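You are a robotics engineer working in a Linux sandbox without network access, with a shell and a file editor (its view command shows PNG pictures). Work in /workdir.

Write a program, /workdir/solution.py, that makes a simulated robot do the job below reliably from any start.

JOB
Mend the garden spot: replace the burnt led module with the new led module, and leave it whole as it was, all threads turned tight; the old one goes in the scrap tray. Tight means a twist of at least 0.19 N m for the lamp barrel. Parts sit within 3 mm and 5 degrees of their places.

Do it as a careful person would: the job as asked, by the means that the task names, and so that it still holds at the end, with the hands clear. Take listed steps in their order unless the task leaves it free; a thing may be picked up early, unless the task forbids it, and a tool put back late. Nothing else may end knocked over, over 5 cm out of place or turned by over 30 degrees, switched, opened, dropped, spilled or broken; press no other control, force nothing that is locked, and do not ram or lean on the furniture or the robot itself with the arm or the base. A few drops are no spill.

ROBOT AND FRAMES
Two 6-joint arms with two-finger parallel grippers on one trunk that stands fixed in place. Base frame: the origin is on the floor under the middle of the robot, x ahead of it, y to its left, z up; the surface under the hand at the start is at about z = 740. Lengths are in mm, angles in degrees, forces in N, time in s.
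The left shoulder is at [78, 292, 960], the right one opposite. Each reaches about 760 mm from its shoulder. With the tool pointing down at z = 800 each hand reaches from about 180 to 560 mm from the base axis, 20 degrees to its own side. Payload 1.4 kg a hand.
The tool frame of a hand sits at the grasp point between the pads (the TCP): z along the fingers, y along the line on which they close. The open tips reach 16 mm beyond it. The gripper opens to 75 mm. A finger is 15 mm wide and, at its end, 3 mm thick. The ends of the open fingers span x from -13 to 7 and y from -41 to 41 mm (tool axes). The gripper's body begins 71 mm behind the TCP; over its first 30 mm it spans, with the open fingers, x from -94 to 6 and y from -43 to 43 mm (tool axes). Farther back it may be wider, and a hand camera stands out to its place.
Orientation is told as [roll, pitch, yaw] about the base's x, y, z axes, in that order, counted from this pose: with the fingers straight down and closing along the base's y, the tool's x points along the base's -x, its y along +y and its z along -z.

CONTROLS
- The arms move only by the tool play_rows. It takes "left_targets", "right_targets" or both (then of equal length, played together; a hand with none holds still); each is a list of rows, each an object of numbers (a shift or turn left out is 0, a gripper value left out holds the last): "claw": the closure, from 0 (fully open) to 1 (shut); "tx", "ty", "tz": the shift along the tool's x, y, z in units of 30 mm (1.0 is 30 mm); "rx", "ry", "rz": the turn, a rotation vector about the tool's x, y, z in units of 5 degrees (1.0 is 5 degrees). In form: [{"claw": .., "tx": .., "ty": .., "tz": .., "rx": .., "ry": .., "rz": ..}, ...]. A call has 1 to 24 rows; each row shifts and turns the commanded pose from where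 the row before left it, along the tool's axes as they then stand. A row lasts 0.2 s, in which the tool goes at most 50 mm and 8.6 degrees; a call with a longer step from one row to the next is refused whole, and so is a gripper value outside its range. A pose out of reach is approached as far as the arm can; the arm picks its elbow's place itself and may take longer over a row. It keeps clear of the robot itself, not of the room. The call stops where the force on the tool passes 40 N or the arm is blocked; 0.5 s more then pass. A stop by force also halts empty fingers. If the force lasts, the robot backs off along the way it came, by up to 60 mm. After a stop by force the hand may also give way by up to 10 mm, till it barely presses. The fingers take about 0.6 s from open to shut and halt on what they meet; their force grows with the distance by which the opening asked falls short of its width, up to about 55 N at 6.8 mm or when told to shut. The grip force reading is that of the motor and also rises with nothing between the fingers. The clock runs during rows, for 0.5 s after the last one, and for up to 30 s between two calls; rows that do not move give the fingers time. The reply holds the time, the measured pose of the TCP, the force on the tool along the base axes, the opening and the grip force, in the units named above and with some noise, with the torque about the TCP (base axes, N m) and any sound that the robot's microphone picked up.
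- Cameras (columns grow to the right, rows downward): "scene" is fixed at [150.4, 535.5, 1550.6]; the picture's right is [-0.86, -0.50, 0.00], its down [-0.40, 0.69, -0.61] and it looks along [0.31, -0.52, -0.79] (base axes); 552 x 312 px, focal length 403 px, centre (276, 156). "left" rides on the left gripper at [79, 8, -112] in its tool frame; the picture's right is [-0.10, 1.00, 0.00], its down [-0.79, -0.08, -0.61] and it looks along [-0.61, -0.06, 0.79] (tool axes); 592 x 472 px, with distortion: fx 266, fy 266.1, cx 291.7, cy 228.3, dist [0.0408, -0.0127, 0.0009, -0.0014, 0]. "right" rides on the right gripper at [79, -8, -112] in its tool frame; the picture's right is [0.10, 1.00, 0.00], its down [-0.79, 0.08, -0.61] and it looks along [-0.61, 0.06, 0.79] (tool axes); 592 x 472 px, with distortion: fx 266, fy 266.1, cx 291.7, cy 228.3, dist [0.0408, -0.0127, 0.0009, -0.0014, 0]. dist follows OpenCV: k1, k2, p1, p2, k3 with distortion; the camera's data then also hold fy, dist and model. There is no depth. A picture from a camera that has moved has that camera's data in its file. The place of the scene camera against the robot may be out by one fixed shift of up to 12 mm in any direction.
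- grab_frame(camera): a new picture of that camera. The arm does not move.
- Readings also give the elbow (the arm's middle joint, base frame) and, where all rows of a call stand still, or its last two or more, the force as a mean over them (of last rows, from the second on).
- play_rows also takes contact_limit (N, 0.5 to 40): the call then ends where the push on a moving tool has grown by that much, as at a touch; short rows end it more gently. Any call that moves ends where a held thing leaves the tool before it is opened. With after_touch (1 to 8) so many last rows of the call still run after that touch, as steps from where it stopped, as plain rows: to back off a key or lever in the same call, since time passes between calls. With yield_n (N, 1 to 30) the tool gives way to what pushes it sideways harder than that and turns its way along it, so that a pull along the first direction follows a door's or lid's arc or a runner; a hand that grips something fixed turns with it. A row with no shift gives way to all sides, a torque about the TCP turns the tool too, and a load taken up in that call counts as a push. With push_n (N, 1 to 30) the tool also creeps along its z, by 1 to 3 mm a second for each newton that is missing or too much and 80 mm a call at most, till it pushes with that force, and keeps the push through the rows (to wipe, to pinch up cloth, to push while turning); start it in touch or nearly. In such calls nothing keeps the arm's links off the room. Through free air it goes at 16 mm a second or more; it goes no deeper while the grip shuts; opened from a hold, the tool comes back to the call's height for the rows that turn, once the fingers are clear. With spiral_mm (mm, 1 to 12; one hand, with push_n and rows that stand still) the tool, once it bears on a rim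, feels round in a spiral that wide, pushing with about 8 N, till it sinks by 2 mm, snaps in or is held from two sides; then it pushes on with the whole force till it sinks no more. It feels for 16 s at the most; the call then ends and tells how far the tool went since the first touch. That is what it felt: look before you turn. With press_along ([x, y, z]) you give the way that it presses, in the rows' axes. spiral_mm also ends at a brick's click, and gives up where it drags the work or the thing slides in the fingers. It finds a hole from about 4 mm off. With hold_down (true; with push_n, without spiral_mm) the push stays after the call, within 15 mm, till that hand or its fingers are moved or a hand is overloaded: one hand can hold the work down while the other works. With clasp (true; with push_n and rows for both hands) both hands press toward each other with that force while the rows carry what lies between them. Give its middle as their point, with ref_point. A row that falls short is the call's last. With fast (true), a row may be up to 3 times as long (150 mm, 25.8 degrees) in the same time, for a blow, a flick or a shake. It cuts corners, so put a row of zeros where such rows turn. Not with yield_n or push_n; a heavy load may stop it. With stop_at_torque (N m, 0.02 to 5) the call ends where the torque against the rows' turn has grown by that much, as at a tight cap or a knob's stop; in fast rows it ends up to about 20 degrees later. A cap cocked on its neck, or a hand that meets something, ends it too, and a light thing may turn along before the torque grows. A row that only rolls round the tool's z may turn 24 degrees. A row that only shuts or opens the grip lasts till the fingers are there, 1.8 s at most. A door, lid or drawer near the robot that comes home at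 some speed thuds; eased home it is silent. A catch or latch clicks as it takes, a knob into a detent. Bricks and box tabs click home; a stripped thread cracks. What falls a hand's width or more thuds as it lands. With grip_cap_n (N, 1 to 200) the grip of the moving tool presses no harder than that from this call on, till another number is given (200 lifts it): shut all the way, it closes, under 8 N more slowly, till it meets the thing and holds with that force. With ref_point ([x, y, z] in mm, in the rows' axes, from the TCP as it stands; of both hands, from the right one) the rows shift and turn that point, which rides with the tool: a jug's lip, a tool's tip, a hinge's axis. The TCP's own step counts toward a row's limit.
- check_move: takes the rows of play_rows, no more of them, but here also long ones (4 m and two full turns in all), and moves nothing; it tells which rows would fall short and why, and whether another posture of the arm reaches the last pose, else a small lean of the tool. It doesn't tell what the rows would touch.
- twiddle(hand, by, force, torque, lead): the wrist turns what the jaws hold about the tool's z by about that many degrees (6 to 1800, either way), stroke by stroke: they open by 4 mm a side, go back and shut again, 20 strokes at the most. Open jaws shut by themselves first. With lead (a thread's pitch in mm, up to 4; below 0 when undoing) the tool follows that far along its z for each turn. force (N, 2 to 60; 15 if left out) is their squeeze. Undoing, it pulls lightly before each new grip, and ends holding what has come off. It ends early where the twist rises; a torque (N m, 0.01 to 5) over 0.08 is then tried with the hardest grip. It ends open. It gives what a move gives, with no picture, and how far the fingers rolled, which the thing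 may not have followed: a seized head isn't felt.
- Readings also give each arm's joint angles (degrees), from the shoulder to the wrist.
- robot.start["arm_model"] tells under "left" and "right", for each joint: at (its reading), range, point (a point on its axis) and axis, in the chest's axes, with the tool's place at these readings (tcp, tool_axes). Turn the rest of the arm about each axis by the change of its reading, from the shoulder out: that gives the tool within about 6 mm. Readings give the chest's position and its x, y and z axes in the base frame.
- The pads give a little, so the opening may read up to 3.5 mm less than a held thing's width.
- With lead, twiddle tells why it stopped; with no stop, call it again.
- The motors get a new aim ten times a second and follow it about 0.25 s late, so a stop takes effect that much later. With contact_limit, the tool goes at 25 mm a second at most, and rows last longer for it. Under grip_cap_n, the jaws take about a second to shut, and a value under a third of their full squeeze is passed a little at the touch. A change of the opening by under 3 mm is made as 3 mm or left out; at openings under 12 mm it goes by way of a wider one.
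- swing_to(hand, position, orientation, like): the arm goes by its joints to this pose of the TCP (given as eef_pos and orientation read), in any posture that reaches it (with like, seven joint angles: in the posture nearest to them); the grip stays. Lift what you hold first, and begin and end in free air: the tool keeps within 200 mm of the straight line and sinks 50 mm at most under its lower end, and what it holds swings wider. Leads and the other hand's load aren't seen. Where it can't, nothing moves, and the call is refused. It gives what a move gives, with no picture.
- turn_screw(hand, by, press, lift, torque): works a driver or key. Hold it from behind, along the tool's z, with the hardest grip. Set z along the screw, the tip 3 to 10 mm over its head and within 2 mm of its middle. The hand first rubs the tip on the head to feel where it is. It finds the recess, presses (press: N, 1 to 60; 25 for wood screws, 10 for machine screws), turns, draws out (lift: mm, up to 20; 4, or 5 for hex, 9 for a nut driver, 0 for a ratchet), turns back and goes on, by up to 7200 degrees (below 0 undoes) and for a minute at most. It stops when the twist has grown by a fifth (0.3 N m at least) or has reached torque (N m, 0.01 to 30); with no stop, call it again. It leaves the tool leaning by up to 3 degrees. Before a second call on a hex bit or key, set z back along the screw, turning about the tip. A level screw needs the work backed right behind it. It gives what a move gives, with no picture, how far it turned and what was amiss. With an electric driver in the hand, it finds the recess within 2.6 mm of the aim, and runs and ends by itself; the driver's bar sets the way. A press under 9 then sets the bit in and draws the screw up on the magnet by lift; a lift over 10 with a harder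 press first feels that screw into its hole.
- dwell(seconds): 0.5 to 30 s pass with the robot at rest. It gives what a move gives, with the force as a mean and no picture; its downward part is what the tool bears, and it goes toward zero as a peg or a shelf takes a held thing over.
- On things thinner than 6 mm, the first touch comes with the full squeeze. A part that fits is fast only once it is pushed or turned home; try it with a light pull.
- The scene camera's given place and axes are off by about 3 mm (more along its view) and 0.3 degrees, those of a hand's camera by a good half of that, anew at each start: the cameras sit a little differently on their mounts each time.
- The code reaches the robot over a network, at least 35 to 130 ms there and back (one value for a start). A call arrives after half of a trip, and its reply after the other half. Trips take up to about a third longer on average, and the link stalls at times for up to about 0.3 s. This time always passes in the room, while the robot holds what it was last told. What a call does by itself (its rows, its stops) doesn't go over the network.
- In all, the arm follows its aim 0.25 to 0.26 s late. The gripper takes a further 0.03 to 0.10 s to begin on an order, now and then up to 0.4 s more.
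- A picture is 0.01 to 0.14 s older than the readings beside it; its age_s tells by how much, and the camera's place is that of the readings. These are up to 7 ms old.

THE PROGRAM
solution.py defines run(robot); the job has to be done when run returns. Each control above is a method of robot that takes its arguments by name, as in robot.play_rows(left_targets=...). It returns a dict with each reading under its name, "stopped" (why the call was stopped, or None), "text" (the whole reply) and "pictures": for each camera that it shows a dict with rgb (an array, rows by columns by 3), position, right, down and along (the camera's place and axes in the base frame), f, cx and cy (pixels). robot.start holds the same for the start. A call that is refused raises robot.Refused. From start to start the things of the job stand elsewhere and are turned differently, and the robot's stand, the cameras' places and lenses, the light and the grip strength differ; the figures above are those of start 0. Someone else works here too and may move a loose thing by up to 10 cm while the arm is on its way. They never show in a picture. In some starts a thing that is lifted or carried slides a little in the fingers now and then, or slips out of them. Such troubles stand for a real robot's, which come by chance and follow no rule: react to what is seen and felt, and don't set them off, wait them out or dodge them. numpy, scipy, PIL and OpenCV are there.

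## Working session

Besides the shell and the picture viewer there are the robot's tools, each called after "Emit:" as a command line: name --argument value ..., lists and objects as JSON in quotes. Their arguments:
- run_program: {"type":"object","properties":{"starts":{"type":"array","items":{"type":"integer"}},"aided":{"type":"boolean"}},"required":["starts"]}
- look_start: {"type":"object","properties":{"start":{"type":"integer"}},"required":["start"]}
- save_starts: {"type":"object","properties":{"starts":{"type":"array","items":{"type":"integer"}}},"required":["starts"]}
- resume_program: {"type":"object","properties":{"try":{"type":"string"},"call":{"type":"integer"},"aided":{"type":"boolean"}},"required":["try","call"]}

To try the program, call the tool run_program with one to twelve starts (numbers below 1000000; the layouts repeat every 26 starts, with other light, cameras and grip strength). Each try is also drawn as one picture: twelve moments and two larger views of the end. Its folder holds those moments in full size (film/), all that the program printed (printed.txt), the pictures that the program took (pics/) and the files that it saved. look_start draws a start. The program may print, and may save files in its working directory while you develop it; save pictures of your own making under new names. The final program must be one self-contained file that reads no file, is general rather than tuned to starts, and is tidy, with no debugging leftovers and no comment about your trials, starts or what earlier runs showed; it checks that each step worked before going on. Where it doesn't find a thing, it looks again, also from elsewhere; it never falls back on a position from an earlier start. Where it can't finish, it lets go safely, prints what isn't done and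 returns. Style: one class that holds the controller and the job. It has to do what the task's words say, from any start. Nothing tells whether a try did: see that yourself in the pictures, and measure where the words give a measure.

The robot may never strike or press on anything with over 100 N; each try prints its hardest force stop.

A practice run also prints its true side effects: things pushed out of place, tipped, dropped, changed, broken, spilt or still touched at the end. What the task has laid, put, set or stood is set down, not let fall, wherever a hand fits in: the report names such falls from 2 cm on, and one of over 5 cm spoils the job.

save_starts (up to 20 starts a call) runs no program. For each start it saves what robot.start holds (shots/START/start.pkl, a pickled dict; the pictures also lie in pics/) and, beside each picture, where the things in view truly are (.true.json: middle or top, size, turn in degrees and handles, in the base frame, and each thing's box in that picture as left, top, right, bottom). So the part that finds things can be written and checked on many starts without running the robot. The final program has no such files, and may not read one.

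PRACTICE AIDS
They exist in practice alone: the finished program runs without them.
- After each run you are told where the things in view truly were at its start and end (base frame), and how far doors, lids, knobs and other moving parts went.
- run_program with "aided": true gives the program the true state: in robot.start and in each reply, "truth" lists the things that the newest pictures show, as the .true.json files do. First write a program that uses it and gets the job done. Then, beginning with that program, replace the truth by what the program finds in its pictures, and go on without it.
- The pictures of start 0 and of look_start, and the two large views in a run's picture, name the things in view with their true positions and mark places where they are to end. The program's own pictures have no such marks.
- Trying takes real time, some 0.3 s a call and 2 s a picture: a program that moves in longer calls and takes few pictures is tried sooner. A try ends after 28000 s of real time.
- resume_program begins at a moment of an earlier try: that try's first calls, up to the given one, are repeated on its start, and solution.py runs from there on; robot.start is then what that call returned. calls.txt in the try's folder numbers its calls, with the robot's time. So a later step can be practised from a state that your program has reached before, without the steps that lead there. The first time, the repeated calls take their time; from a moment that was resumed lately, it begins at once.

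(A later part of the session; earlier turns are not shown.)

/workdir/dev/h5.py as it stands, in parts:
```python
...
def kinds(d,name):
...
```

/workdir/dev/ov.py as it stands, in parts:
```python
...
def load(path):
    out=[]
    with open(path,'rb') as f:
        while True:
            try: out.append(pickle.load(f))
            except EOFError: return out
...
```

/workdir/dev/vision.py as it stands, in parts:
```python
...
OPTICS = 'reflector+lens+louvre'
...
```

Emit:
run_program --starts '[311,315,316,317,318,319,320,321]' --aided true

```text
start 311: the program ran to its end; ended at 519 s after 367 calls; force stops 0; side effects: none; picture: runs/040_start311/film.png
truly, at the start (base frame, mm): led module middle [499.0, 301.0, 751.0], turned -101.0 degrees; daylight lens middle [410.0, -7.0, 842.0], turned -90.0 degrees; honeycomb louvre middle [410.0, -7.0, 852.0], turned -90.0 degrees; lamp barrel middle [410.0, -7.0, 827.0], turned -90.0 degrees; scrap tray top [438.0, -341.0, 744.0], turned -66.0 degrees; spares tray middle [499.0, 301.0, 747.0], turned -101.0 degrees; scrap tray middle [438.0, -341.0, 754.0], turned -66.0 degrees; leaflet middle [652.0, -6.0, 873.0], turned -88.0 degrees
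truly, at the end (base frame, mm): led module middle [499.0, 301.0, 751.0], turned -101.0 degrees; beam reflector middle [410.0, -6.0, 819.0], turned -64.0 degrees; daylight lens middle [411.0, -6.0, 842.0], turned -89.0 degrees; honeycomb louvre middle [411.0, -5.0, 852.0], turned -89.0 degrees; lamp barrel middle [308.0, 55.0, 775.0], turned -52.0 degrees; scrap tray top [438.0, -341.0, 744.0], turned -66.0 degrees; scrap tray middle [438.0, -341.0, 754.0], turned -66.0 degrees; spares tray middle [499.0, 301.0, 747.0], turned -101.0 degrees
off True
on True
['reflector', 'lens', 'louvre'] 367 lineup- 4 sink- 0 none 3 []

start 315: the program ran to its end; ended at 540 s after 371 calls; force stops 0; side effects: none; picture: runs/040_start315/film.png
truly, at the start (base frame, mm): led module middle [443.0, 356.0, 751.0], turned -121.0 degrees; daylight lens middle [410.0, 93.0, 842.0], turned -90.0 degrees; honeycomb louvre middle [410.0, 93.0, 852.0], turned -90.0 degrees; lamp barrel middle [410.0, 93.0, 827.0], turned -90.0 degrees; scrap tray top [380.0, -137.0, 744.0], turned -79.0 degrees; scrap tray middle [380.0, -137.0, 754.0], turned -79.0 degrees; spares tray middle [443.0, 356.0, 747.0], turned -121.0 degrees; leaflet middle [655.0, 68.0, 873.0], turned -93.0 degrees
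truly, at the end (base frame, mm): led module middle [443.0, 356.0, 751.0], turned -121.0 degrees; beam reflector middle [410.0, 93.0, 819.0], turned -89.0 degrees; daylight lens middle [411.0, 93.0, 842.0], turned -91.0 degrees; honeycomb louvre middle [411.0, 93.0, 852.0], turned -91.0 degrees; lamp barrel middle [307.0, 151.0, 775.0], turned -48.0 degrees; scrap tray top [380.0, -137.0, 744.0], turned -79.0 degrees; spares tray middle [443.0, 356.0, 747.0], turned -121.0 degrees; scrap tray middle [380.0, -137.0, 754.0], turned -79.0 degrees
off True
on True
['reflector', 'lens', 'louvre'] 371 lineup- 3 sink- 1 none 8 []

start 316: the program ran to its end; ended at 527 s after 379 calls; force stops 0; side effects: none; picture: runs/040_start316/film.png
truly, at the start (base frame, mm): led module middle [341.0, 381.0, 751.0], turned -104.0 degrees; honeycomb louvre middle [410.0, 93.0, 852.0], turned -90.0 degrees; lamp barrel middle [410.0, 93.0, 827.0], turned -90.0 degrees; scrap tray top [525.0, -193.0, 744.0], turned -104.0 degrees; spares tray middle [341.0, 381.0, 747.0], turned -104.0 degrees; scrap tray middle [525.0, -193.0, 754.0], turned -104.0 degrees; leaflet middle [656.0, 177.0, 873.0], turned -92.0 degrees
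truly, at the end (base frame, mm): led module middle [341.0, 381.0, 751.0], turned -104.0 degrees; beam reflector middle [411.0, 93.0, 819.0], turned -90.0 degrees; daylight lens middle [409.0, 94.0, 845.0], turned -87.0 degrees; honeycomb louvre middle [369.0, 250.0, 746.0], turned -68.0 degrees; lamp barrel middle [311.0, 152.0, 775.0], turned -15.0 degrees; spares tray middle [341.0, 381.0, 747.0], turned -104.0 degrees; scrap tray middle [525.0, -193.0, 754.0], turned -104.0 degrees; leaflet middle [656.0, 177.0, 873.0], turned -92.0 degrees
off True
on False
['reflector', 'lens', 'louvre'] 379 lineup- 0 sink- 0 none 2 ['Trouble: cannot see the lens seated.', 'Trouble: cannot see the lens seated.', 'Trouble: cannot see the lens seated.']

start 317: the program ran to its end; ended at 347 s after 225 calls; force stops 0; side effects: none; picture: runs/040_start317/film.png
truly, at the start (base frame, mm): led module middle [386.0, 300.0, 751.0], turned -59.0 degrees; daylight lens middle [360.0, 93.0, 842.0], turned -90.0 degrees; honeycomb louvre middle [360.0, 93.0, 852.0], turned -90.0 degrees; lamp barrel middle [360.0, 93.0, 827.0], turned -90.0 degrees; scrap tray top [297.0, -177.0, 744.0], turned -56.0 degrees; scrap tray middle [297.0, -177.0, 754.0], turned -56.0 degrees; spares tray middle [386.0, 300.0, 747.0], turned -59.0 degrees; leaflet middle [608.0, 76.0, 873.0], turned -88.0 degrees
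truly, at the end (base frame, mm): led module middle [386.0, 300.0, 751.0], turned -59.0 degrees; beam reflector middle [361.0, 92.0, 819.0], turned -90.0 degrees; daylight lens middle [236.0, 52.0, 750.0], turned -111.0 degrees; honeycomb louvre middle [236.0, 52.0, 761.0], turned -109.0 degrees; lamp barrel middle [262.0, 160.0, 775.0], turned 30.0 degrees; burnt led module middle [360.0, 93.0, 807.0], turned -90.0 degrees; scrap tray top [297.0, -177.0, 744.0], turned -56.0 degrees; spares tray middle [386.0, 300.0, 747.0], turned -59.0 degrees; scrap tray middle [297.0, -177.0, 754.0], turned -56.0 degrees; leaflet middle [608.0, 76.0, 873.0], turned -88.0 degrees
off False
on False
['reflector', 'lens', 'louvre'] 225 lineup- 0 sink- 1 none 3 ['Trouble: the fingers missed the lens.', 'Trouble: the fingers missed the lens.', 'Trouble: the fingers missed the lens.']

start 318: the program ran to its end; ended at 363 s after 219 calls; force stops 0; side effects: none; picture: runs/040_start318/film.png
truly, at the start (base frame, mm): led module middle [340.0, 171.0, 751.0], turned -54.0 degrees; daylight lens middle [360.0, -7.0, 842.0], turned -90.0 degrees; honeycomb louvre middle [360.0, -7.0, 852.0], turned -90.0 degrees; lamp barrel middle [360.0, -7.0, 827.0], turned -90.0 degrees; scrap tray top [331.0, -324.0, 744.0], turned -122.0 degrees; spares tray middle [340.0, 171.0, 747.0], turned -54.0 degrees; scrap tray middle [331.0, -324.0, 754.0], turned -122.0 degrees; leaflet middle [604.0, -27.0, 873.0], turned -93.0 degrees
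truly, at the end (base frame, mm): led module middle [340.0, 171.0, 751.0], turned -54.0 degrees; beam reflector middle [361.0, -8.0, 819.0], turned -90.0 degrees; daylight lens middle [238.0, -57.0, 750.0], turned -133.0 degrees; honeycomb louvre middle [238.0, -57.0, 761.0], turned -132.0 degrees; lamp barrel middle [257.0, 51.0, 775.0], turned -29.0 degrees; burnt led module middle [360.0, -7.0, 807.0], turned -90.0 degrees; scrap tray top [331.0, -324.0, 744.0], turned -122.0 degrees; scrap tray middle [331.0, -324.0, 754.0], turned -122.0 degrees; spares tray middle [340.0, 171.0, 747.0], turned -54.0 degrees
off False
on False
['reflector', 'lens+louvre'] 219 lineup- 0 sink- 1 none 3 ['Trouble: the lens slipped out of the fingers.', 'Trouble: the fingers missed the lens.', 'Trouble: the fingers missed the lens.']

start 319: the program ran to its end; ended at 345 s after 204 calls; force stops 0; side effects: none; picture: runs/040_start319/film.png
truly, at the start (base frame, mm): led module middle [299.0, 307.0, 751.0], turned -122.0 degrees; daylight lens middle [360.0, -7.0, 842.0], turned -90.0 degrees; honeycomb louvre middle [360.0, -7.0, 852.0], turned -90.0 degrees; lamp barrel middle [360.0, -7.0, 827.0], turned -90.0 degrees; scrap tray top [309.0, -331.0, 744.0], turned -74.0 degrees; spares tray middle [299.0, 307.0, 747.0], turned -122.0 degrees; scrap tray middle [309.0, -331.0, 754.0], turned -74.0 degrees; leaflet middle [595.0, 24.0, 873.0], turned -88.0 degrees
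truly, at the end (base frame, mm): led module middle [299.0, 307.0, 751.0], turned -122.0 degrees; beam reflector middle [361.0, -8.0, 819.0], turned -90.0 degrees; daylight lens middle [355.0, 142.0, 750.0], turned -72.0 degrees; honeycomb louvre middle [355.0, 142.0, 761.0], turned -71.0 degrees; lamp barrel middle [260.0, 55.0, 775.0], turned 177.0 degrees; burnt led module middle [360.0, -7.0, 807.0], turned -90.0 degrees; scrap tray top [309.0, -331.0, 744.0], turned -74.0 degrees; scrap tray middle [309.0, -331.0, 754.0], turned -74.0 degrees; spares tray middle [299.0, 307.0, 747.0], turned -122.0 degrees
off False
on False
['reflector', 'lens+louvre'] 204 lineup- 0 sink- 1 none 3 ['Trouble: the lens slipped out of the fingers.', 'Trouble: the fingers missed the lens.', 'Trouble: the fingers missed the lens.']

start 320: the program ran to its end; ended at 566 s after 417 calls; force stops 0; side effects: none; picture: runs/040_start320/film.png
truly, at the start (base frame, mm): led module middle [443.0, 366.0, 751.0], turned -108.0 degrees; daylight lens middle [410.0, 93.0, 842.0], turned -90.0 degrees; honeycomb louvre middle [410.0, 93.0, 852.0], turned -90.0 degrees; lamp barrel middle [410.0, 93.0, 827.0], turned -90.0 degrees; scrap tray top [400.0, -115.0, 744.0], turned -86.0 degrees; scrap tray middle [400.0, -115.0, 754.0], turned -86.0 degrees; spares tray middle [443.0, 366.0, 747.0], turned -108.0 degrees; leaflet middle [652.0, 53.0, 873.0], turned -88.0 degrees
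truly, at the end (base frame, mm): beam reflector middle [410.0, 94.0, 819.0], turned -90.0 degrees; daylight lens middle [410.0, 94.0, 842.0], turned -89.0 degrees; honeycomb louvre middle [410.0, 95.0, 852.0], turned -87.0 degrees; lamp barrel middle [315.0, 162.0, 775.0], turned -17.0 degrees; scrap tray top [400.0, -115.0, 744.0], turned -86.0 degrees; spares tray middle [443.0, 366.0, 747.0], turned -108.0 degrees; scrap tray middle [400.0, -115.0, 754.0], turned -86.0 degrees
off True
on True
['reflector', 'lens', 'louvre'] 417 lineup- 3 sink- 1 none 2 ['Trouble: cannot see the reflector seated.']

start 321: the program ran to its end; ended at 532 s after 377 calls; force stops 0; side effects: none; picture: runs/040_start321/film.png
truly, at the start (base frame, mm): led module middle [495.0, 315.0, 751.0], turned -62.0 degrees; honeycomb louvre middle [460.0, 93.0, 852.0], turned -90.0 degrees; lamp barrel middle [460.0, 93.0, 827.0], turned -90.0 degrees; scrap tray top [588.0, -207.0, 744.0], turned -66.0 degrees; spares tray middle [495.0, 315.0, 747.0], turned -62.0 degrees; scrap tray middle [588.0, -207.0, 754.0], turned -66.0 degrees
truly, at the end (base frame, mm): led module middle [495.0, 315.0, 751.0], turned -62.0 degrees; beam reflector middle [460.0, 93.0, 819.0], turned -13.0 degrees; daylight lens middle [459.0, 93.0, 842.0], turned -88.0 degrees; honeycomb louvre middle [460.0, 93.0, 852.0], turned -91.0 degrees; lamp barrel middle [357.0, 146.0, 775.0], turned -41.0 degrees; scrap tray top [588.0, -207.0, 744.0], turned -66.0 degrees; spares tray middle [495.0, 315.0, 747.0], turned -62.0 degrees; scrap tray middle [588.0, -207.0, 754.0], turned -66.0 degrees
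off True
on True
['reflector', 'lens', 'louvre'] 377 lineup- 4 sink- 0 none 2 []
```

```bash
cd /workdir/runs; awk '/> take_off \(l/{p=1} p' 040_start317/trace.txt | grep -v "glide\|lean_for" | cut -c1-190 | head -22; echo ======; awk '/> take_off \(l/{p=1} p' 040_start318/trace.txt | grep -v "glide\|lean_for" | cut -c1-190 | head -44
```

```text
> take_off (louvre,lens,reflector) t=246 #137
> grip (left,louvre,[359.05  95.28 846.  ]) t=246 #137
   look #141 left 288 0.94  at [ -0.9   0.1 148.4]/0.7 surprise [-0.2 -0.7 -1.2  0.3  0.  -0.4] F [-2.1, 0.4, 0.0] gap 64.8
   look #145 left 295 0.93  at [  1.1   0.1 137.9]/0.2 surprise [0.2 0.9 0.1 0.1 0.  0.1] F [-0.7, -0.2, 0.5] gap 64.8
   look #150 left 307 0.95  at [ -0.4   0.6 125.7]/0.2 surprise [ 0.1  0.3  0.  -0.   0.1 -0.1] F [1.1, -0.3, -0.2] gap 64.8
      truth louvre[361, 92, 853] t0 y-89|
> lift (left) t=261 #151
      truth lens[361, 92, 850] t0 y-90| louvre[361, 92, 860] t0 y-89|
      truth lens[361, 92, 875] t0 y-90| louvre[361, 92, 886] t0 y-89|
      truth lens[361, 92, 876] t0 y-90| louvre[361, 91, 886] t0 y-89|
      truth louvre[362, 91, 886] t0 y-89|
   look #155 left 277 0.94  at [ -0.8   0.3 157.1]/0.4 surprise [ 0.7 -0.1 -1.1 -0.   0.   0.1] F [0.2, 0.2, -1.7] gap 41.8
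   measure louvre -> louvre [  2.1  -1.9 139.8]/0.1 54 0.9 [ 1.8 -1.4  0.9 -0.1 -0.1  0. ] 
   parking_spot (left,louvre) -> [236.  52. 740.]
> set_down (left,[236.  52. 740.],green) t=266 #155
      truth lens[232, 51, 776] t0 y-111| louvre[232, 51, 786] t0 y-110|
      truth louvre[233, 51, 786] t0 y-110|
   look #158 left 168 0.78  at [-128.3  -40.8   56.8]/0.2 surprise [-0.5  0.7 -0.3 -0.3 -0.2 -0.5] F [-0.5, -0.2, 0.1] gap 41.8
   measure louvre -> louvre [-125.7  -44.9   38. ]/1.5 61 1.0 [ 0.6 -0.9 -1.5 -1.  -0.8  0. ] 
   surrounded_by ({},green,[236.  52. 740.],33.50) -> True
      truth lens[234, 54, 761] t2 y-111| louvre[235, 53, 771] t2 y-110|
      truth lens[236, 52, 751] t1 y-111| louvre[236, 51, 762] t2 y-110|
======
> take_off (lens+louvre,reflector) t=257 #137
> grip (left,lens+louvre,[363.   -12.05 831.5 ]) t=257 #137
   look #141 left 312 0.97  at [ -2.5  -2.6 151.5]/0.7 surprise [-2.6 -1.6  1.4  0.  -0.1 -0.3] F [-2.2, 2.2, -1.1] gap 64.6
   look #145 left 343 0.97  at [  0.2   1.7 128.8]/0.3 surprise [-0.5  0.3  0.   0.1 -0.2 -0. ] F [0.5, -0.6, 1.0] gap 64.6
   look #150 left 336 0.95  at [  1.2   0.2 118.2]/0.2 surprise [ 1.  -0.1 -0.1  0.1  0.1  0.2] F [-0.1, 0.1, 0.4] gap 64.6
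      truth louvre[360, -7, 852] t0 y-90|
> lift (left) t=275 #151
      truth lens[362, -9, 852] t1 y-90| louvre[362, -9, 862] t1 y-90| reflector[361, -8, 819] t0 y-90|
      truth lens[361, -7, 871] t0 y-90| louvre[361, -7, 881] t0 y-90|
      truth lens[361, -8, 872] t0 y-90| louvre[361, -8, 882] t0 y-90|
   look #155 left 315 0.96  at [  2.5  -1.1 148.8]/0.3 surprise [ 0.1 -0.2 -0.5 -0.1 -0.  -0. ] F [-0.2, 0.7, -1.8] gap 41.6
   measure lens+louvre -> louvre [  0.9  -0.7 136.6]/0.1 69 1.0 [ 0.5 -0.2 15.   0.  -0.1 -0. ] [(87, 0.84), (69, 1.0)]
Trouble: the lens slipped out of the fingers.
> start_over () t=280 #155
> lift (left) t=280 #155
      truth lens[362, -8, 886] t1 y-90| louvre[362, -8, 897] t1 y-90|
      truth lens[358, -5, 875] t1 y-90| louvre[359, -5, 886] t1 y-90|
   look #159 left 309 0.95  at [  0.6   1.2 152.4]/1.1 surprise [-0.1  0.1  0.4  0.1  0.2 -0. ] F [0.1, -1.3, -0.2] gap 41.6
   measure louvre -> louvre [ -1.1   1.9 140.1]/0.9 65 1.0 [ 0.1  0.  -0.1 -0.2 -0.   0. ] 
   parking_spot (left,louvre) -> [236. -56. 740.]
> set_down (left,[236. -56. 740.],green) t=284 #159
      truth lens[235, -56, 773] t1 y-133| louvre[235, -57, 783] t1 y-133|
      truth lens[235, -57, 773] t1 y-133|
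   look #162 left 192 0.85  at [-125.4  -44.2   48.7]/0.7 surprise [ 2.7  0.4 -2.2 -0.7  0.3 -0.1] F [-0.3, -0.6, 0.3] gap 41.6
   measure louvre -> louvre [-126.3  -42.9   36.5]/0.7 63 0.95 [-0.  -0.1  0.1 -0.   0.   0. ] 
   surrounded_by ({},green,[236. -56. 740.],33.50) -> True
      truth lens[235, -56, 767] t1 y-133| louvre[236, -57, 777] t1 y-133|
      truth lens[238, -57, 756] t1 y-133| louvre[238, -57, 766] t1 y-133|
      truth lens[237, -56, 751] t1 y-133| louvre[237, -56, 761] t1 y-133|
      #165 play_rows [] stopped in row 6 (left hand): the force on the tool changed by as much as was asked; the c
      truth lens[238, -57, 751] t1 y-133| louvre[238, -57, 762] t1 y-133|
   look #167 left 141 0.74  at [-123.9  -46.2   26.8]/0.7 surprise [ 2.1 -0.9 -0.3 -0.  -0.7  1. ] F [-0.5, 1.9, 0.4] gap 41.6
   measure louvre -> louvre [-124.6  -44.8   14.7]/1.0 67 0.97 [-0.1 -0.   0.1  0.1 -0.3 -0. ] 
   sink (left,[236.   -56.   749.84],-63.68,(5)) -> False
> release (left) t=296 #167
      truth lens[238, -57, 750] t0 y-133| louvre[238, -57, 761] t0 y-132|
   set_down (left,[236. -56. 740.],green) -> True
> locate (left,lens,[363.87 -12.72 740.  ]) t=302 #171
   look #174 left 305 0.95  at [ -9.8   8.5 128.4]/0.4 surprise [-1.9 -1.1  3.1 -0.   0.4 -0.7] F [-2.2, 2.7, 0.3] gap 64.6
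   measure lens -> None None 0 0.0 [0. 0. 0. 0. 0. 0.] 
   measure lens -> lens [-0.2  0.4 85. ]/0.7 40 0.65 [-0.2  0.4 -6.5  0.6  0.4  0. ] 
SAVED c174.pkl at 174
> take_off (louvre,lens,reflector) t=306 #174
> grip (left,lens,[363.   -12.05 831.5 ]) t=306 #174
```

```bash
cd /workdir/runs; awk '/> enter \(left/{n++} n>=2' 040_start316/trace.txt | grep -v "glide\|lean_for" | cut -c1-190 | head -50
```

```text
> enter (left) t=423 #283
      truth lens[410, 94, 882] t1 y-90|
   look #286 left 293 0.95  at [  1.1   1.1 156.7]/1.5 surprise [ 0.1  0.9  2.5 -0.5  0.2 -0. ] F [-0.1, 0.3, 0.0] gap 41.6
   measure lens -> lens [  1.3   0.3 130.3]/0.7 38 0.7 [ 0.9 -0.5 -1.4  0.1 -0.4  0. ] 
      truth lens[407, 95, 875] t1 y-90|
      truth lens[408, 94, 867] t1 y-90|
      truth lens[409, 94, 863] t1 y-90|
      truth lens[408, 94, 862] t0 y-90|
   look #291 left 310 0.96  at [ -0.9   1.3 136.9]/1.5 surprise [-1.4 -0.6 -0.7  0.   0.1 -0.1] F [-0.5, 0.3, -0.5] gap 41.6
   measure lens -> None None 32 0.58 [-0.6  0.5  1.2  0.1 -0.1  0. ] 
   measure lens -> lens [ -0.9   0.8 110.7]/1.0 36 0.64 [ 0.   0.2  0.3  0.4 -1.  -0. ] 
      truth lens[411, 95, 859] t1 y-89|
      truth lens[410, 94, 857] t1 y-89|
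      truth lens[409, 95, 855] t1 y-89|
   line_up (left,[416.18 111.97 839.06],-27.90) -> True
      truth lens[406, 97, 848] t2 y-89|
      #295 play_rows [] stopped in row 4 (left hand): the force on the tool changed by as much as was asked; the c
   look #297 left 311 0.95  at [ -2.6   3.9 123.1]/2.6 surprise [-0.3 -0.1  0.1 -0.  -0.1  0. ] F [-2.8, 1.2, -0.3] gap 41.6
   measure lens -> lens [-2.9  3.2 96.2]/0.2 49 0.92 [ 0.3 -0.3 -0.8 -0.3 -0.4 -0. ] 
   sink (left,[416.18 111.97 835.06],-27.90,(3,5)) -> True
   enter (left) -> -27.90
> release (left) t=439 #297
      truth lens[409, 95, 845] t16 y-87| reflector[411, 94, 819] t0 y-90|
   look #301 left 300 0.94  at [ -2.3   3.7 153.7]/3.3 surprise [ 0.2  0.4 -0.6 -0.   0.4  0.1] F [0.8, 0.0, -1.1] gap 64.7
   measure lens -> lens [-1.5  2.  93.9]/7.5 55 0.95 [-1.5  2.   2.4  3.6  6.6  0.6] 
Trouble: cannot see the lens seated.
> start_over () t=443 #301
SAVED c303.pkl at 303
> put_in (reflector,lens,louvre) t=445 #303
> grip (left,lens,[416.16 111.26 831.5 ]) t=445 #303
   look #307 left 305 0.95  at [ -4.5   0.1 140.6]/1.4 surprise [-0.9  0.6  0.5 -0.1  0.2  0.1] F [0.2, 0.4, 0.1] gap 64.7
   look #311 left 331 0.97  at [ -0.8  -0.9 128.9]/0.4 surprise [-0.5 -1.1  0.4  0.  -0.1 -0.2] F [0.9, 0.0, 1.1] gap 64.7
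   look #316 left 331 0.96  at [  0.1   1.1 116.7]/0.2 surprise [-0.3 -0.1  0.3  0.  -0.  -0. ] F [-1.8, 1.3, 0.7] gap 64.7
> lift (left) t=460 #317
      truth lens[410, 94, 854] t16 y-87|
      truth lens[409, 95, 878] t16 y-87|
   look #321 left 306 0.97  at [  0.9   0.9 149. ]/0.3 surprise [ 1.2  0.4 -0.6 -0.1  0.1  0.1] F [-1.2, -0.9, -1.0] gap 41.2
   measure lens -> lens [  0.5   0.8 125.1]/0.2 34 0.61 [-0.5 -0.1  0.6  0.2  0.  -0. ] 
> enter (left) t=465 #321
      truth lens[407, 96, 880] t16 y-87|
   look #324 left 294 0.94  at [ -1.3   1.8 150.3]/0.4 surprise [-0.   1.   0.3  0.  -0.2  0.2] F [1.6, -1.0, -0.6] gap 41.2
   measure lens -> lens [ -2.5   2.3 127.3]/0.3 35 0.61 [-0.8  0.5  0.9  0.  -0.  -0. ] 
      truth lens[408, 95, 875] t16 y-87|
      truth lens[410, 94, 868] t16 y-87|
      truth lens[409, 95, 862] t16 y-87|
   look #329 left 316 0.96  at [  0.3   1.1 132.5]/0.5 surprise [-0.   0.2  0.6  0.   0.1 -0. ] F [1.6, -0.7, 0.2] gap 41.2
   measure lens -> lens [ -1.3   1.8 110. ]/0.6 36 0.65 [-0.4  0.2  0.6  0.1  0.  -0. ] 
      truth lens[409, 95, 859] t16 y-87|
      truth lens[409, 94, 857] t16 y-87|
      truth lens[410, 94, 855] t16 y-87|
```

```bash
cd /workdir/runs; grep -B14 "Trouble: cannot see the reflector" 040_start320/trace.txt | grep -v "glide\|lean_for" | cut -c1-190; echo; for f in 039_start*/trace.txt 040_start*/trace.txt; do awk '/> put_in/{p=1} p' $f | grep -A5 "^> release" | grep measure | cut -c1-110; done | sort; cd ../dev; python h2.py /tmp/pieces.pkl '039_start31[0234]' '040_start31[15]' '040_start32*'; cat > h6.py <<'E'
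from h5 import *
R=collections.defaultdict(list)
for d in pickle.load(open('/tmp/pieces.pkl','rb')):
    if any(a in OPTICS and a!=d['name'] and norm(p[:2,3]-d['place'][:2,3])<20 for a,p in d['all'].items()) and not d['held']: continue
    names={(True,'louvre'):['lens+louvre',OPTICS],(True,'lens'):['reflector+lens'],(True,'reflector+lens'):['reflector+lens'],(False,'reflector'):['reflector+lens',OPTICS],(False,'reflector+lens'):[OPTICS],(False,'lens'):['lens+louvre']}.get((d['held'],d['name']),[])
    for name in names:
        r=kinds(d,name)
        for pw in (1,2):
            sc={k:c*s**pw for k,(c,s) in r.items()}
            R[(d['name'],d['held'],name,pw)].append((sc[d['name']]/max(1e-3,max(v for k,v in sc.items() if k!=d['name'])),d['run'],d['n'],[(c,round(s,2)) for c,s in r.values()]))
for k,v in sorted(R.items()):
    v.sort(); print(k,len(v),'median %.2f'%v[len(v)//2][0],' '.join('%.2f'%x[0] for x in v[:8]),v[0][1:])
E
time python h6.py
```

```text
      truth reflector[413, 93, 830] t0 y-90|
      truth reflector[411, 92, 828] t0 y-90|
      truth reflector[410, 93, 825] t0 y-90|
   line_up (left,[405.81  94.05 804.  ],-30.78) -> True
      truth reflector[410, 93, 819] t0 y-90|
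      #260 play_rows [] stopped in row 4 (left hand): the force on the tool changed by as much as was asked; the c
   look #262 left 349 0.95  at [ 0.3 -0.3 89.4]/0.8 surprise [ 0.2 -0.4  0.   0.2  0.2  0.1] F [-0.7, 0.1, 0.9] gap 42.1
   measure reflector -> reflector [-1.1  0.5 61.9]/0.5 62 1.0 [-0.1 -0.   0.1 -0.2 -0.   0. ] 
   sink (left,[405.81  94.05 800.  ],-30.78,(3,5)) -> True
   enter (left) -> -30.78
> release (left) t=389 #262
   look #266 left 307 0.94  at [  0.6  -0.6 135.6]/1.2 surprise [-0.2 -0.1  0.1  0.1  0.4  0. ] F [0.7, -0.5, -0.8] gap 65.3
   measure reflector -> reflector [-0.9  0.5 62.4]/0.3 60 1.0 [-0.9  0.5  2.4  0.1  0.3 -0.2] 
Trouble: cannot see the reflector seated.

   measure lens -> lens [ 0.2  0.3 93.6]/0.8 55 0.96 [ 0.2  0.3  2.1  0.2  0.8 -0. ] 
   measure lens -> lens [ 0.2  1.3 93.2]/0.9 49 0.98 [0.2 1.3 1.7 0.9 0.  0.8] 
   measure lens -> lens [ 0.3 -0.  93.4]/0.8 53 0.95 [ 0.3 -0.   1.9  0.5 -0.6 -0. ] 
   measure lens -> lens [-0.2  1.4 92.8]/1.8 49 0.91 [-0.2  1.4  1.3  1.2  1.4 -0.1] 
   measure lens -> lens [-0.4  0.4 93.4]/4.1 53 0.93 [-0.4  0.4  1.9  0.9  4.  -0.2] 
   measure lens -> lens [-0.8  0.3 93.6]/4.1 53 0.93 [-0.8  0.3  2.1  0.5  4.1 -0.2] 
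   measure lens -> lens [-1.5  2.  93.9]/7.5 55 0.95 [-1.5  2.   2.4  3.6  6.6  0.6] 
   measure lens -> lens [-116.8  -45.5   -1.7]/0.1 47 1.0 [ 0.  -0.1  0.3  0.1 -0.  -0. ] 
   measure lens -> lens [-123.5  -50.7   -1.4]/0.1 43 0.91 [-0.1  0.4  0.3  0.1 -0.1 -0. ] 
   measure lens -> lens [-124.4  -44.2   -1.2]/0.1 47 0.96 [-0.2 -0.   0.1  0.1 -0.  -0. ] 
   measure louvre -> louvre [  0.1   1.3 106.2]/0.6 62 1.0 [ 0.1  1.3  0.2 -0.3 -0.4 -0. ] 
   measure louvre -> louvre [  0.3   0.5 106. ]/0.3 70 0.97 [ 0.3  0.5 -0.  -0.3  0.  -0. ] 
   measure louvre -> louvre [  0.5   1.6 106.9]/0.4 51 1.0 [ 0.5  1.6  0.9  0.1  0.4 -0.3] 
   measure louvre -> louvre [  0.6  -0.1 106.5]/0.4 54 0.98 [ 0.6 -0.1  0.5 -0.2  0.4 -0. ] 
   measure louvre -> louvre [  0.9   1.6 106.5]/0.8 56 0.98 [ 0.9  1.6  0.5 -0.6 -0.6 -0. ] 
   measure louvre -> louvre [  0.9  -0.4 107.3]/0.2 51 1.0 [ 0.9 -0.4  1.3 -0.   0.2 -0.2] 
   measure louvre -> louvre [ -0.2   0.  106.3]/1.0 54 1.0 [-0.2  0.   0.3  0.   1.  -0.2] 
   measure louvre -> louvre [ -1.9  -0.5 106.9]/0.2 63 0.97 [ -1.9  -0.5   0.9  -0.2  -0.1 -16.8] 
   measure louvre -> louvre [-19.2 145.   -0.4]/0.0 33 0.66 [ 0.2 -0.1 -0.3 -0.   0.   0. ] 
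   measure louvre -> louvre [-26.5 143.   -1.8]/0.0 31 0.62 [-1.8 -2.7  0.2 -0.   0.  -0. ] 
   measure louvre -> louvre [-49.1 147.2  -0.1]/0.0 33 0.66 [ 0.1 -0.2  0.2 -0.  -0.  -0. ] 
   measure reflector -> reflector [ 0.3  0.5 62.2]/0.3 57 1.0 [0.3 0.5 2.2 0.3 0.1 0.2] 
   measure reflector -> reflector [-0.1  0.9 62.1]/0.3 57 1.0 [-0.1  0.9  2.1  0.3  0.2 -0.1] 
   measure reflector -> reflector [-0.3  0.7 62. ]/0.4 55 1.0 [-0.3  0.7  2.   0.4 -0.1 -0. ] 
   measure reflector -> reflector [-0.9  0.5 62.4]/0.3 60 1.0 [-0.9  0.5  2.4  0.1  0.3 -0.2] 
   measure reflector -> reflector [-1.   0.3 62. ]/0.5 57 0.97 [-1.   0.3  2.  -0.3  0.4 -0. ] 
   measure reflector -> reflector [-1.2  1.6 62. ]/2.2 56 1.0 [-1.2  1.6  2.   1.9  1.2 30.8] 
   measure reflector+lens -> reflector+lens [ 0.1  1.3 61.6]/1.1 74 0.97 [ 0.1  1.3  1.6  0.8  0.8 -0.5] 
   measure reflector+lens -> reflector+lens [ 0.2  0.4 62. ]/0.4 87 0.99 [ 0.2  0.4  2.  -0.1  0.3 -0. ] 
   measure reflector+lens -> reflector+lens [-0.2 -0.6 61.2]/0.8 72 0.95 [-0.2 -0.6  1.2  0.4  0.7  0. ] 
   measure reflector+lens -> reflector+lens [-0.5  0.  61.6]/0.8 84 0.95 [-0.5  0.   1.6  0.3 -0.7 -0.2] 
Counter({('louvre', False): 82, ('reflector', False): 73, ('louvre', True): 58, ('reflector+lens', False): 53, ('lens', False): 53, ('lens', True): 35, ('reflector', True): 35, ('reflector+lens', True): 28})
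('lens', False, 'lens+louvre', 1) 21 median 11.12 7.04 7.87 7.90 8.07 8.82 9.70 9.74 9.89 ('040_start321', 267, [(18, 0.31), (43, 0.91)])
('lens', False, 'lens+louvre', 2) 21 median 43.57 20.76 25.02 25.75 26.07 28.72 35.74 37.32 37.67 ('040_start321', 267, [(18, 0.31), (43, 0.91)])
('lens', True, 'reflector+lens', 1) 35 median 1.34 0.61 0.62 0.64 0.67 0.73 0.80 0.83 0.84 ('040_start311', 311, [(61, 0.66), (39, 0.63)])
('lens', True, 'reflector+lens', 2) 35 median 1.65 0.59 0.61 0.61 0.63 0.69 0.81 0.84 0.94 ('040_start311', 311, [(61, 0.66), (39, 0.63)])
('louvre', True, 'lens+louvre', 1) 58 median 0.90 0.51 0.60 0.61 0.64 0.64 0.65 0.68 0.75 ('039_start312', 277, [(107, 0.97), (56, 0.95)])
('louvre', True, 'lens+louvre', 2) 58 median 1.00 0.50 0.60 0.61 0.64 0.65 0.65 0.67 0.73 ('039_start312', 277, [(107, 0.97), (56, 0.95)])
('louvre', True, 'reflector+lens+louvre', 1) 58 median 0.90 0.43 0.49 0.49 0.52 0.53 0.57 0.61 0.63 ('039_start312', 277, [(131, 0.94), (107, 0.97), (56, 0.95)])
('louvre', True, 'reflector+lens+louvre', 2) 58 median 1.00 0.44 0.51 0.52 0.53 0.53 0.60 0.60 0.68 ('039_start312', 277, [(131, 0.94), (107, 0.97), (56, 0.95)])
('reflector', False, 'reflector+lens', 1) 41 median 2.26 0.73 1.48 1.59 1.61 1.62 1.64 1.72 1.72 ('040_start321', 264, [(70, 0.64), (40, 0.82)])
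('reflector', False, 'reflector+lens', 2) 41 median 4.10 0.94 2.17 2.43 2.49 2.58 2.63 2.68 2.68 ('040_start321', 264, [(70, 0.64), (40, 0.82)])
('reflector', False, 'reflector+lens+louvre', 1) 41 median 2.16 0.73 1.48 1.59 1.61 1.62 1.64 1.72 1.72 ('040_start321', 264, [(41, 0.33), (40, 0.82), (70, 0.64)])
('reflector', False, 'reflector+lens+louvre', 2) 41 median 4.02 0.94 2.17 2.43 2.49 2.58 2.63 2.68 2.68 ('040_start321', 264, [(41, 0.33), (40, 0.82), (70, 0.64)])
('reflector+lens', False, 'reflector+lens+louvre', 1) 36 median 2.40 1.71 1.73 1.91 2.00 2.01 2.02 2.06 2.06 ('039_start314', 242, [(138, 0.65), (78, 0.74), (157, 0.98)])
('reflector+lens', False, 'reflector+lens+louvre', 2) 36 median 3.46 2.52 2.56 2.56 2.63 2.64 2.64 2.65 2.91 ('039_start310', 200, [(65, 0.49), (65, 0.79), (103, 1.0)])
('reflector+lens', True, 'reflector+lens', 1) 28 median 2.65 1.81 1.94 1.95 1.96 2.04 2.11 2.20 2.26 ('039_start310', 183, [(118, 0.96), (69, 0.91)])
('reflector+lens', True, 'reflector+lens', 2) 28 median 3.11 1.91 2.08 2.09 2.17 2.27 2.36 2.46 2.59 ('039_start310', 183, [(118, 0.96), (69, 0.91)])
real	1m38.761s
user	1m38.780s
sys	0m0.168s
```

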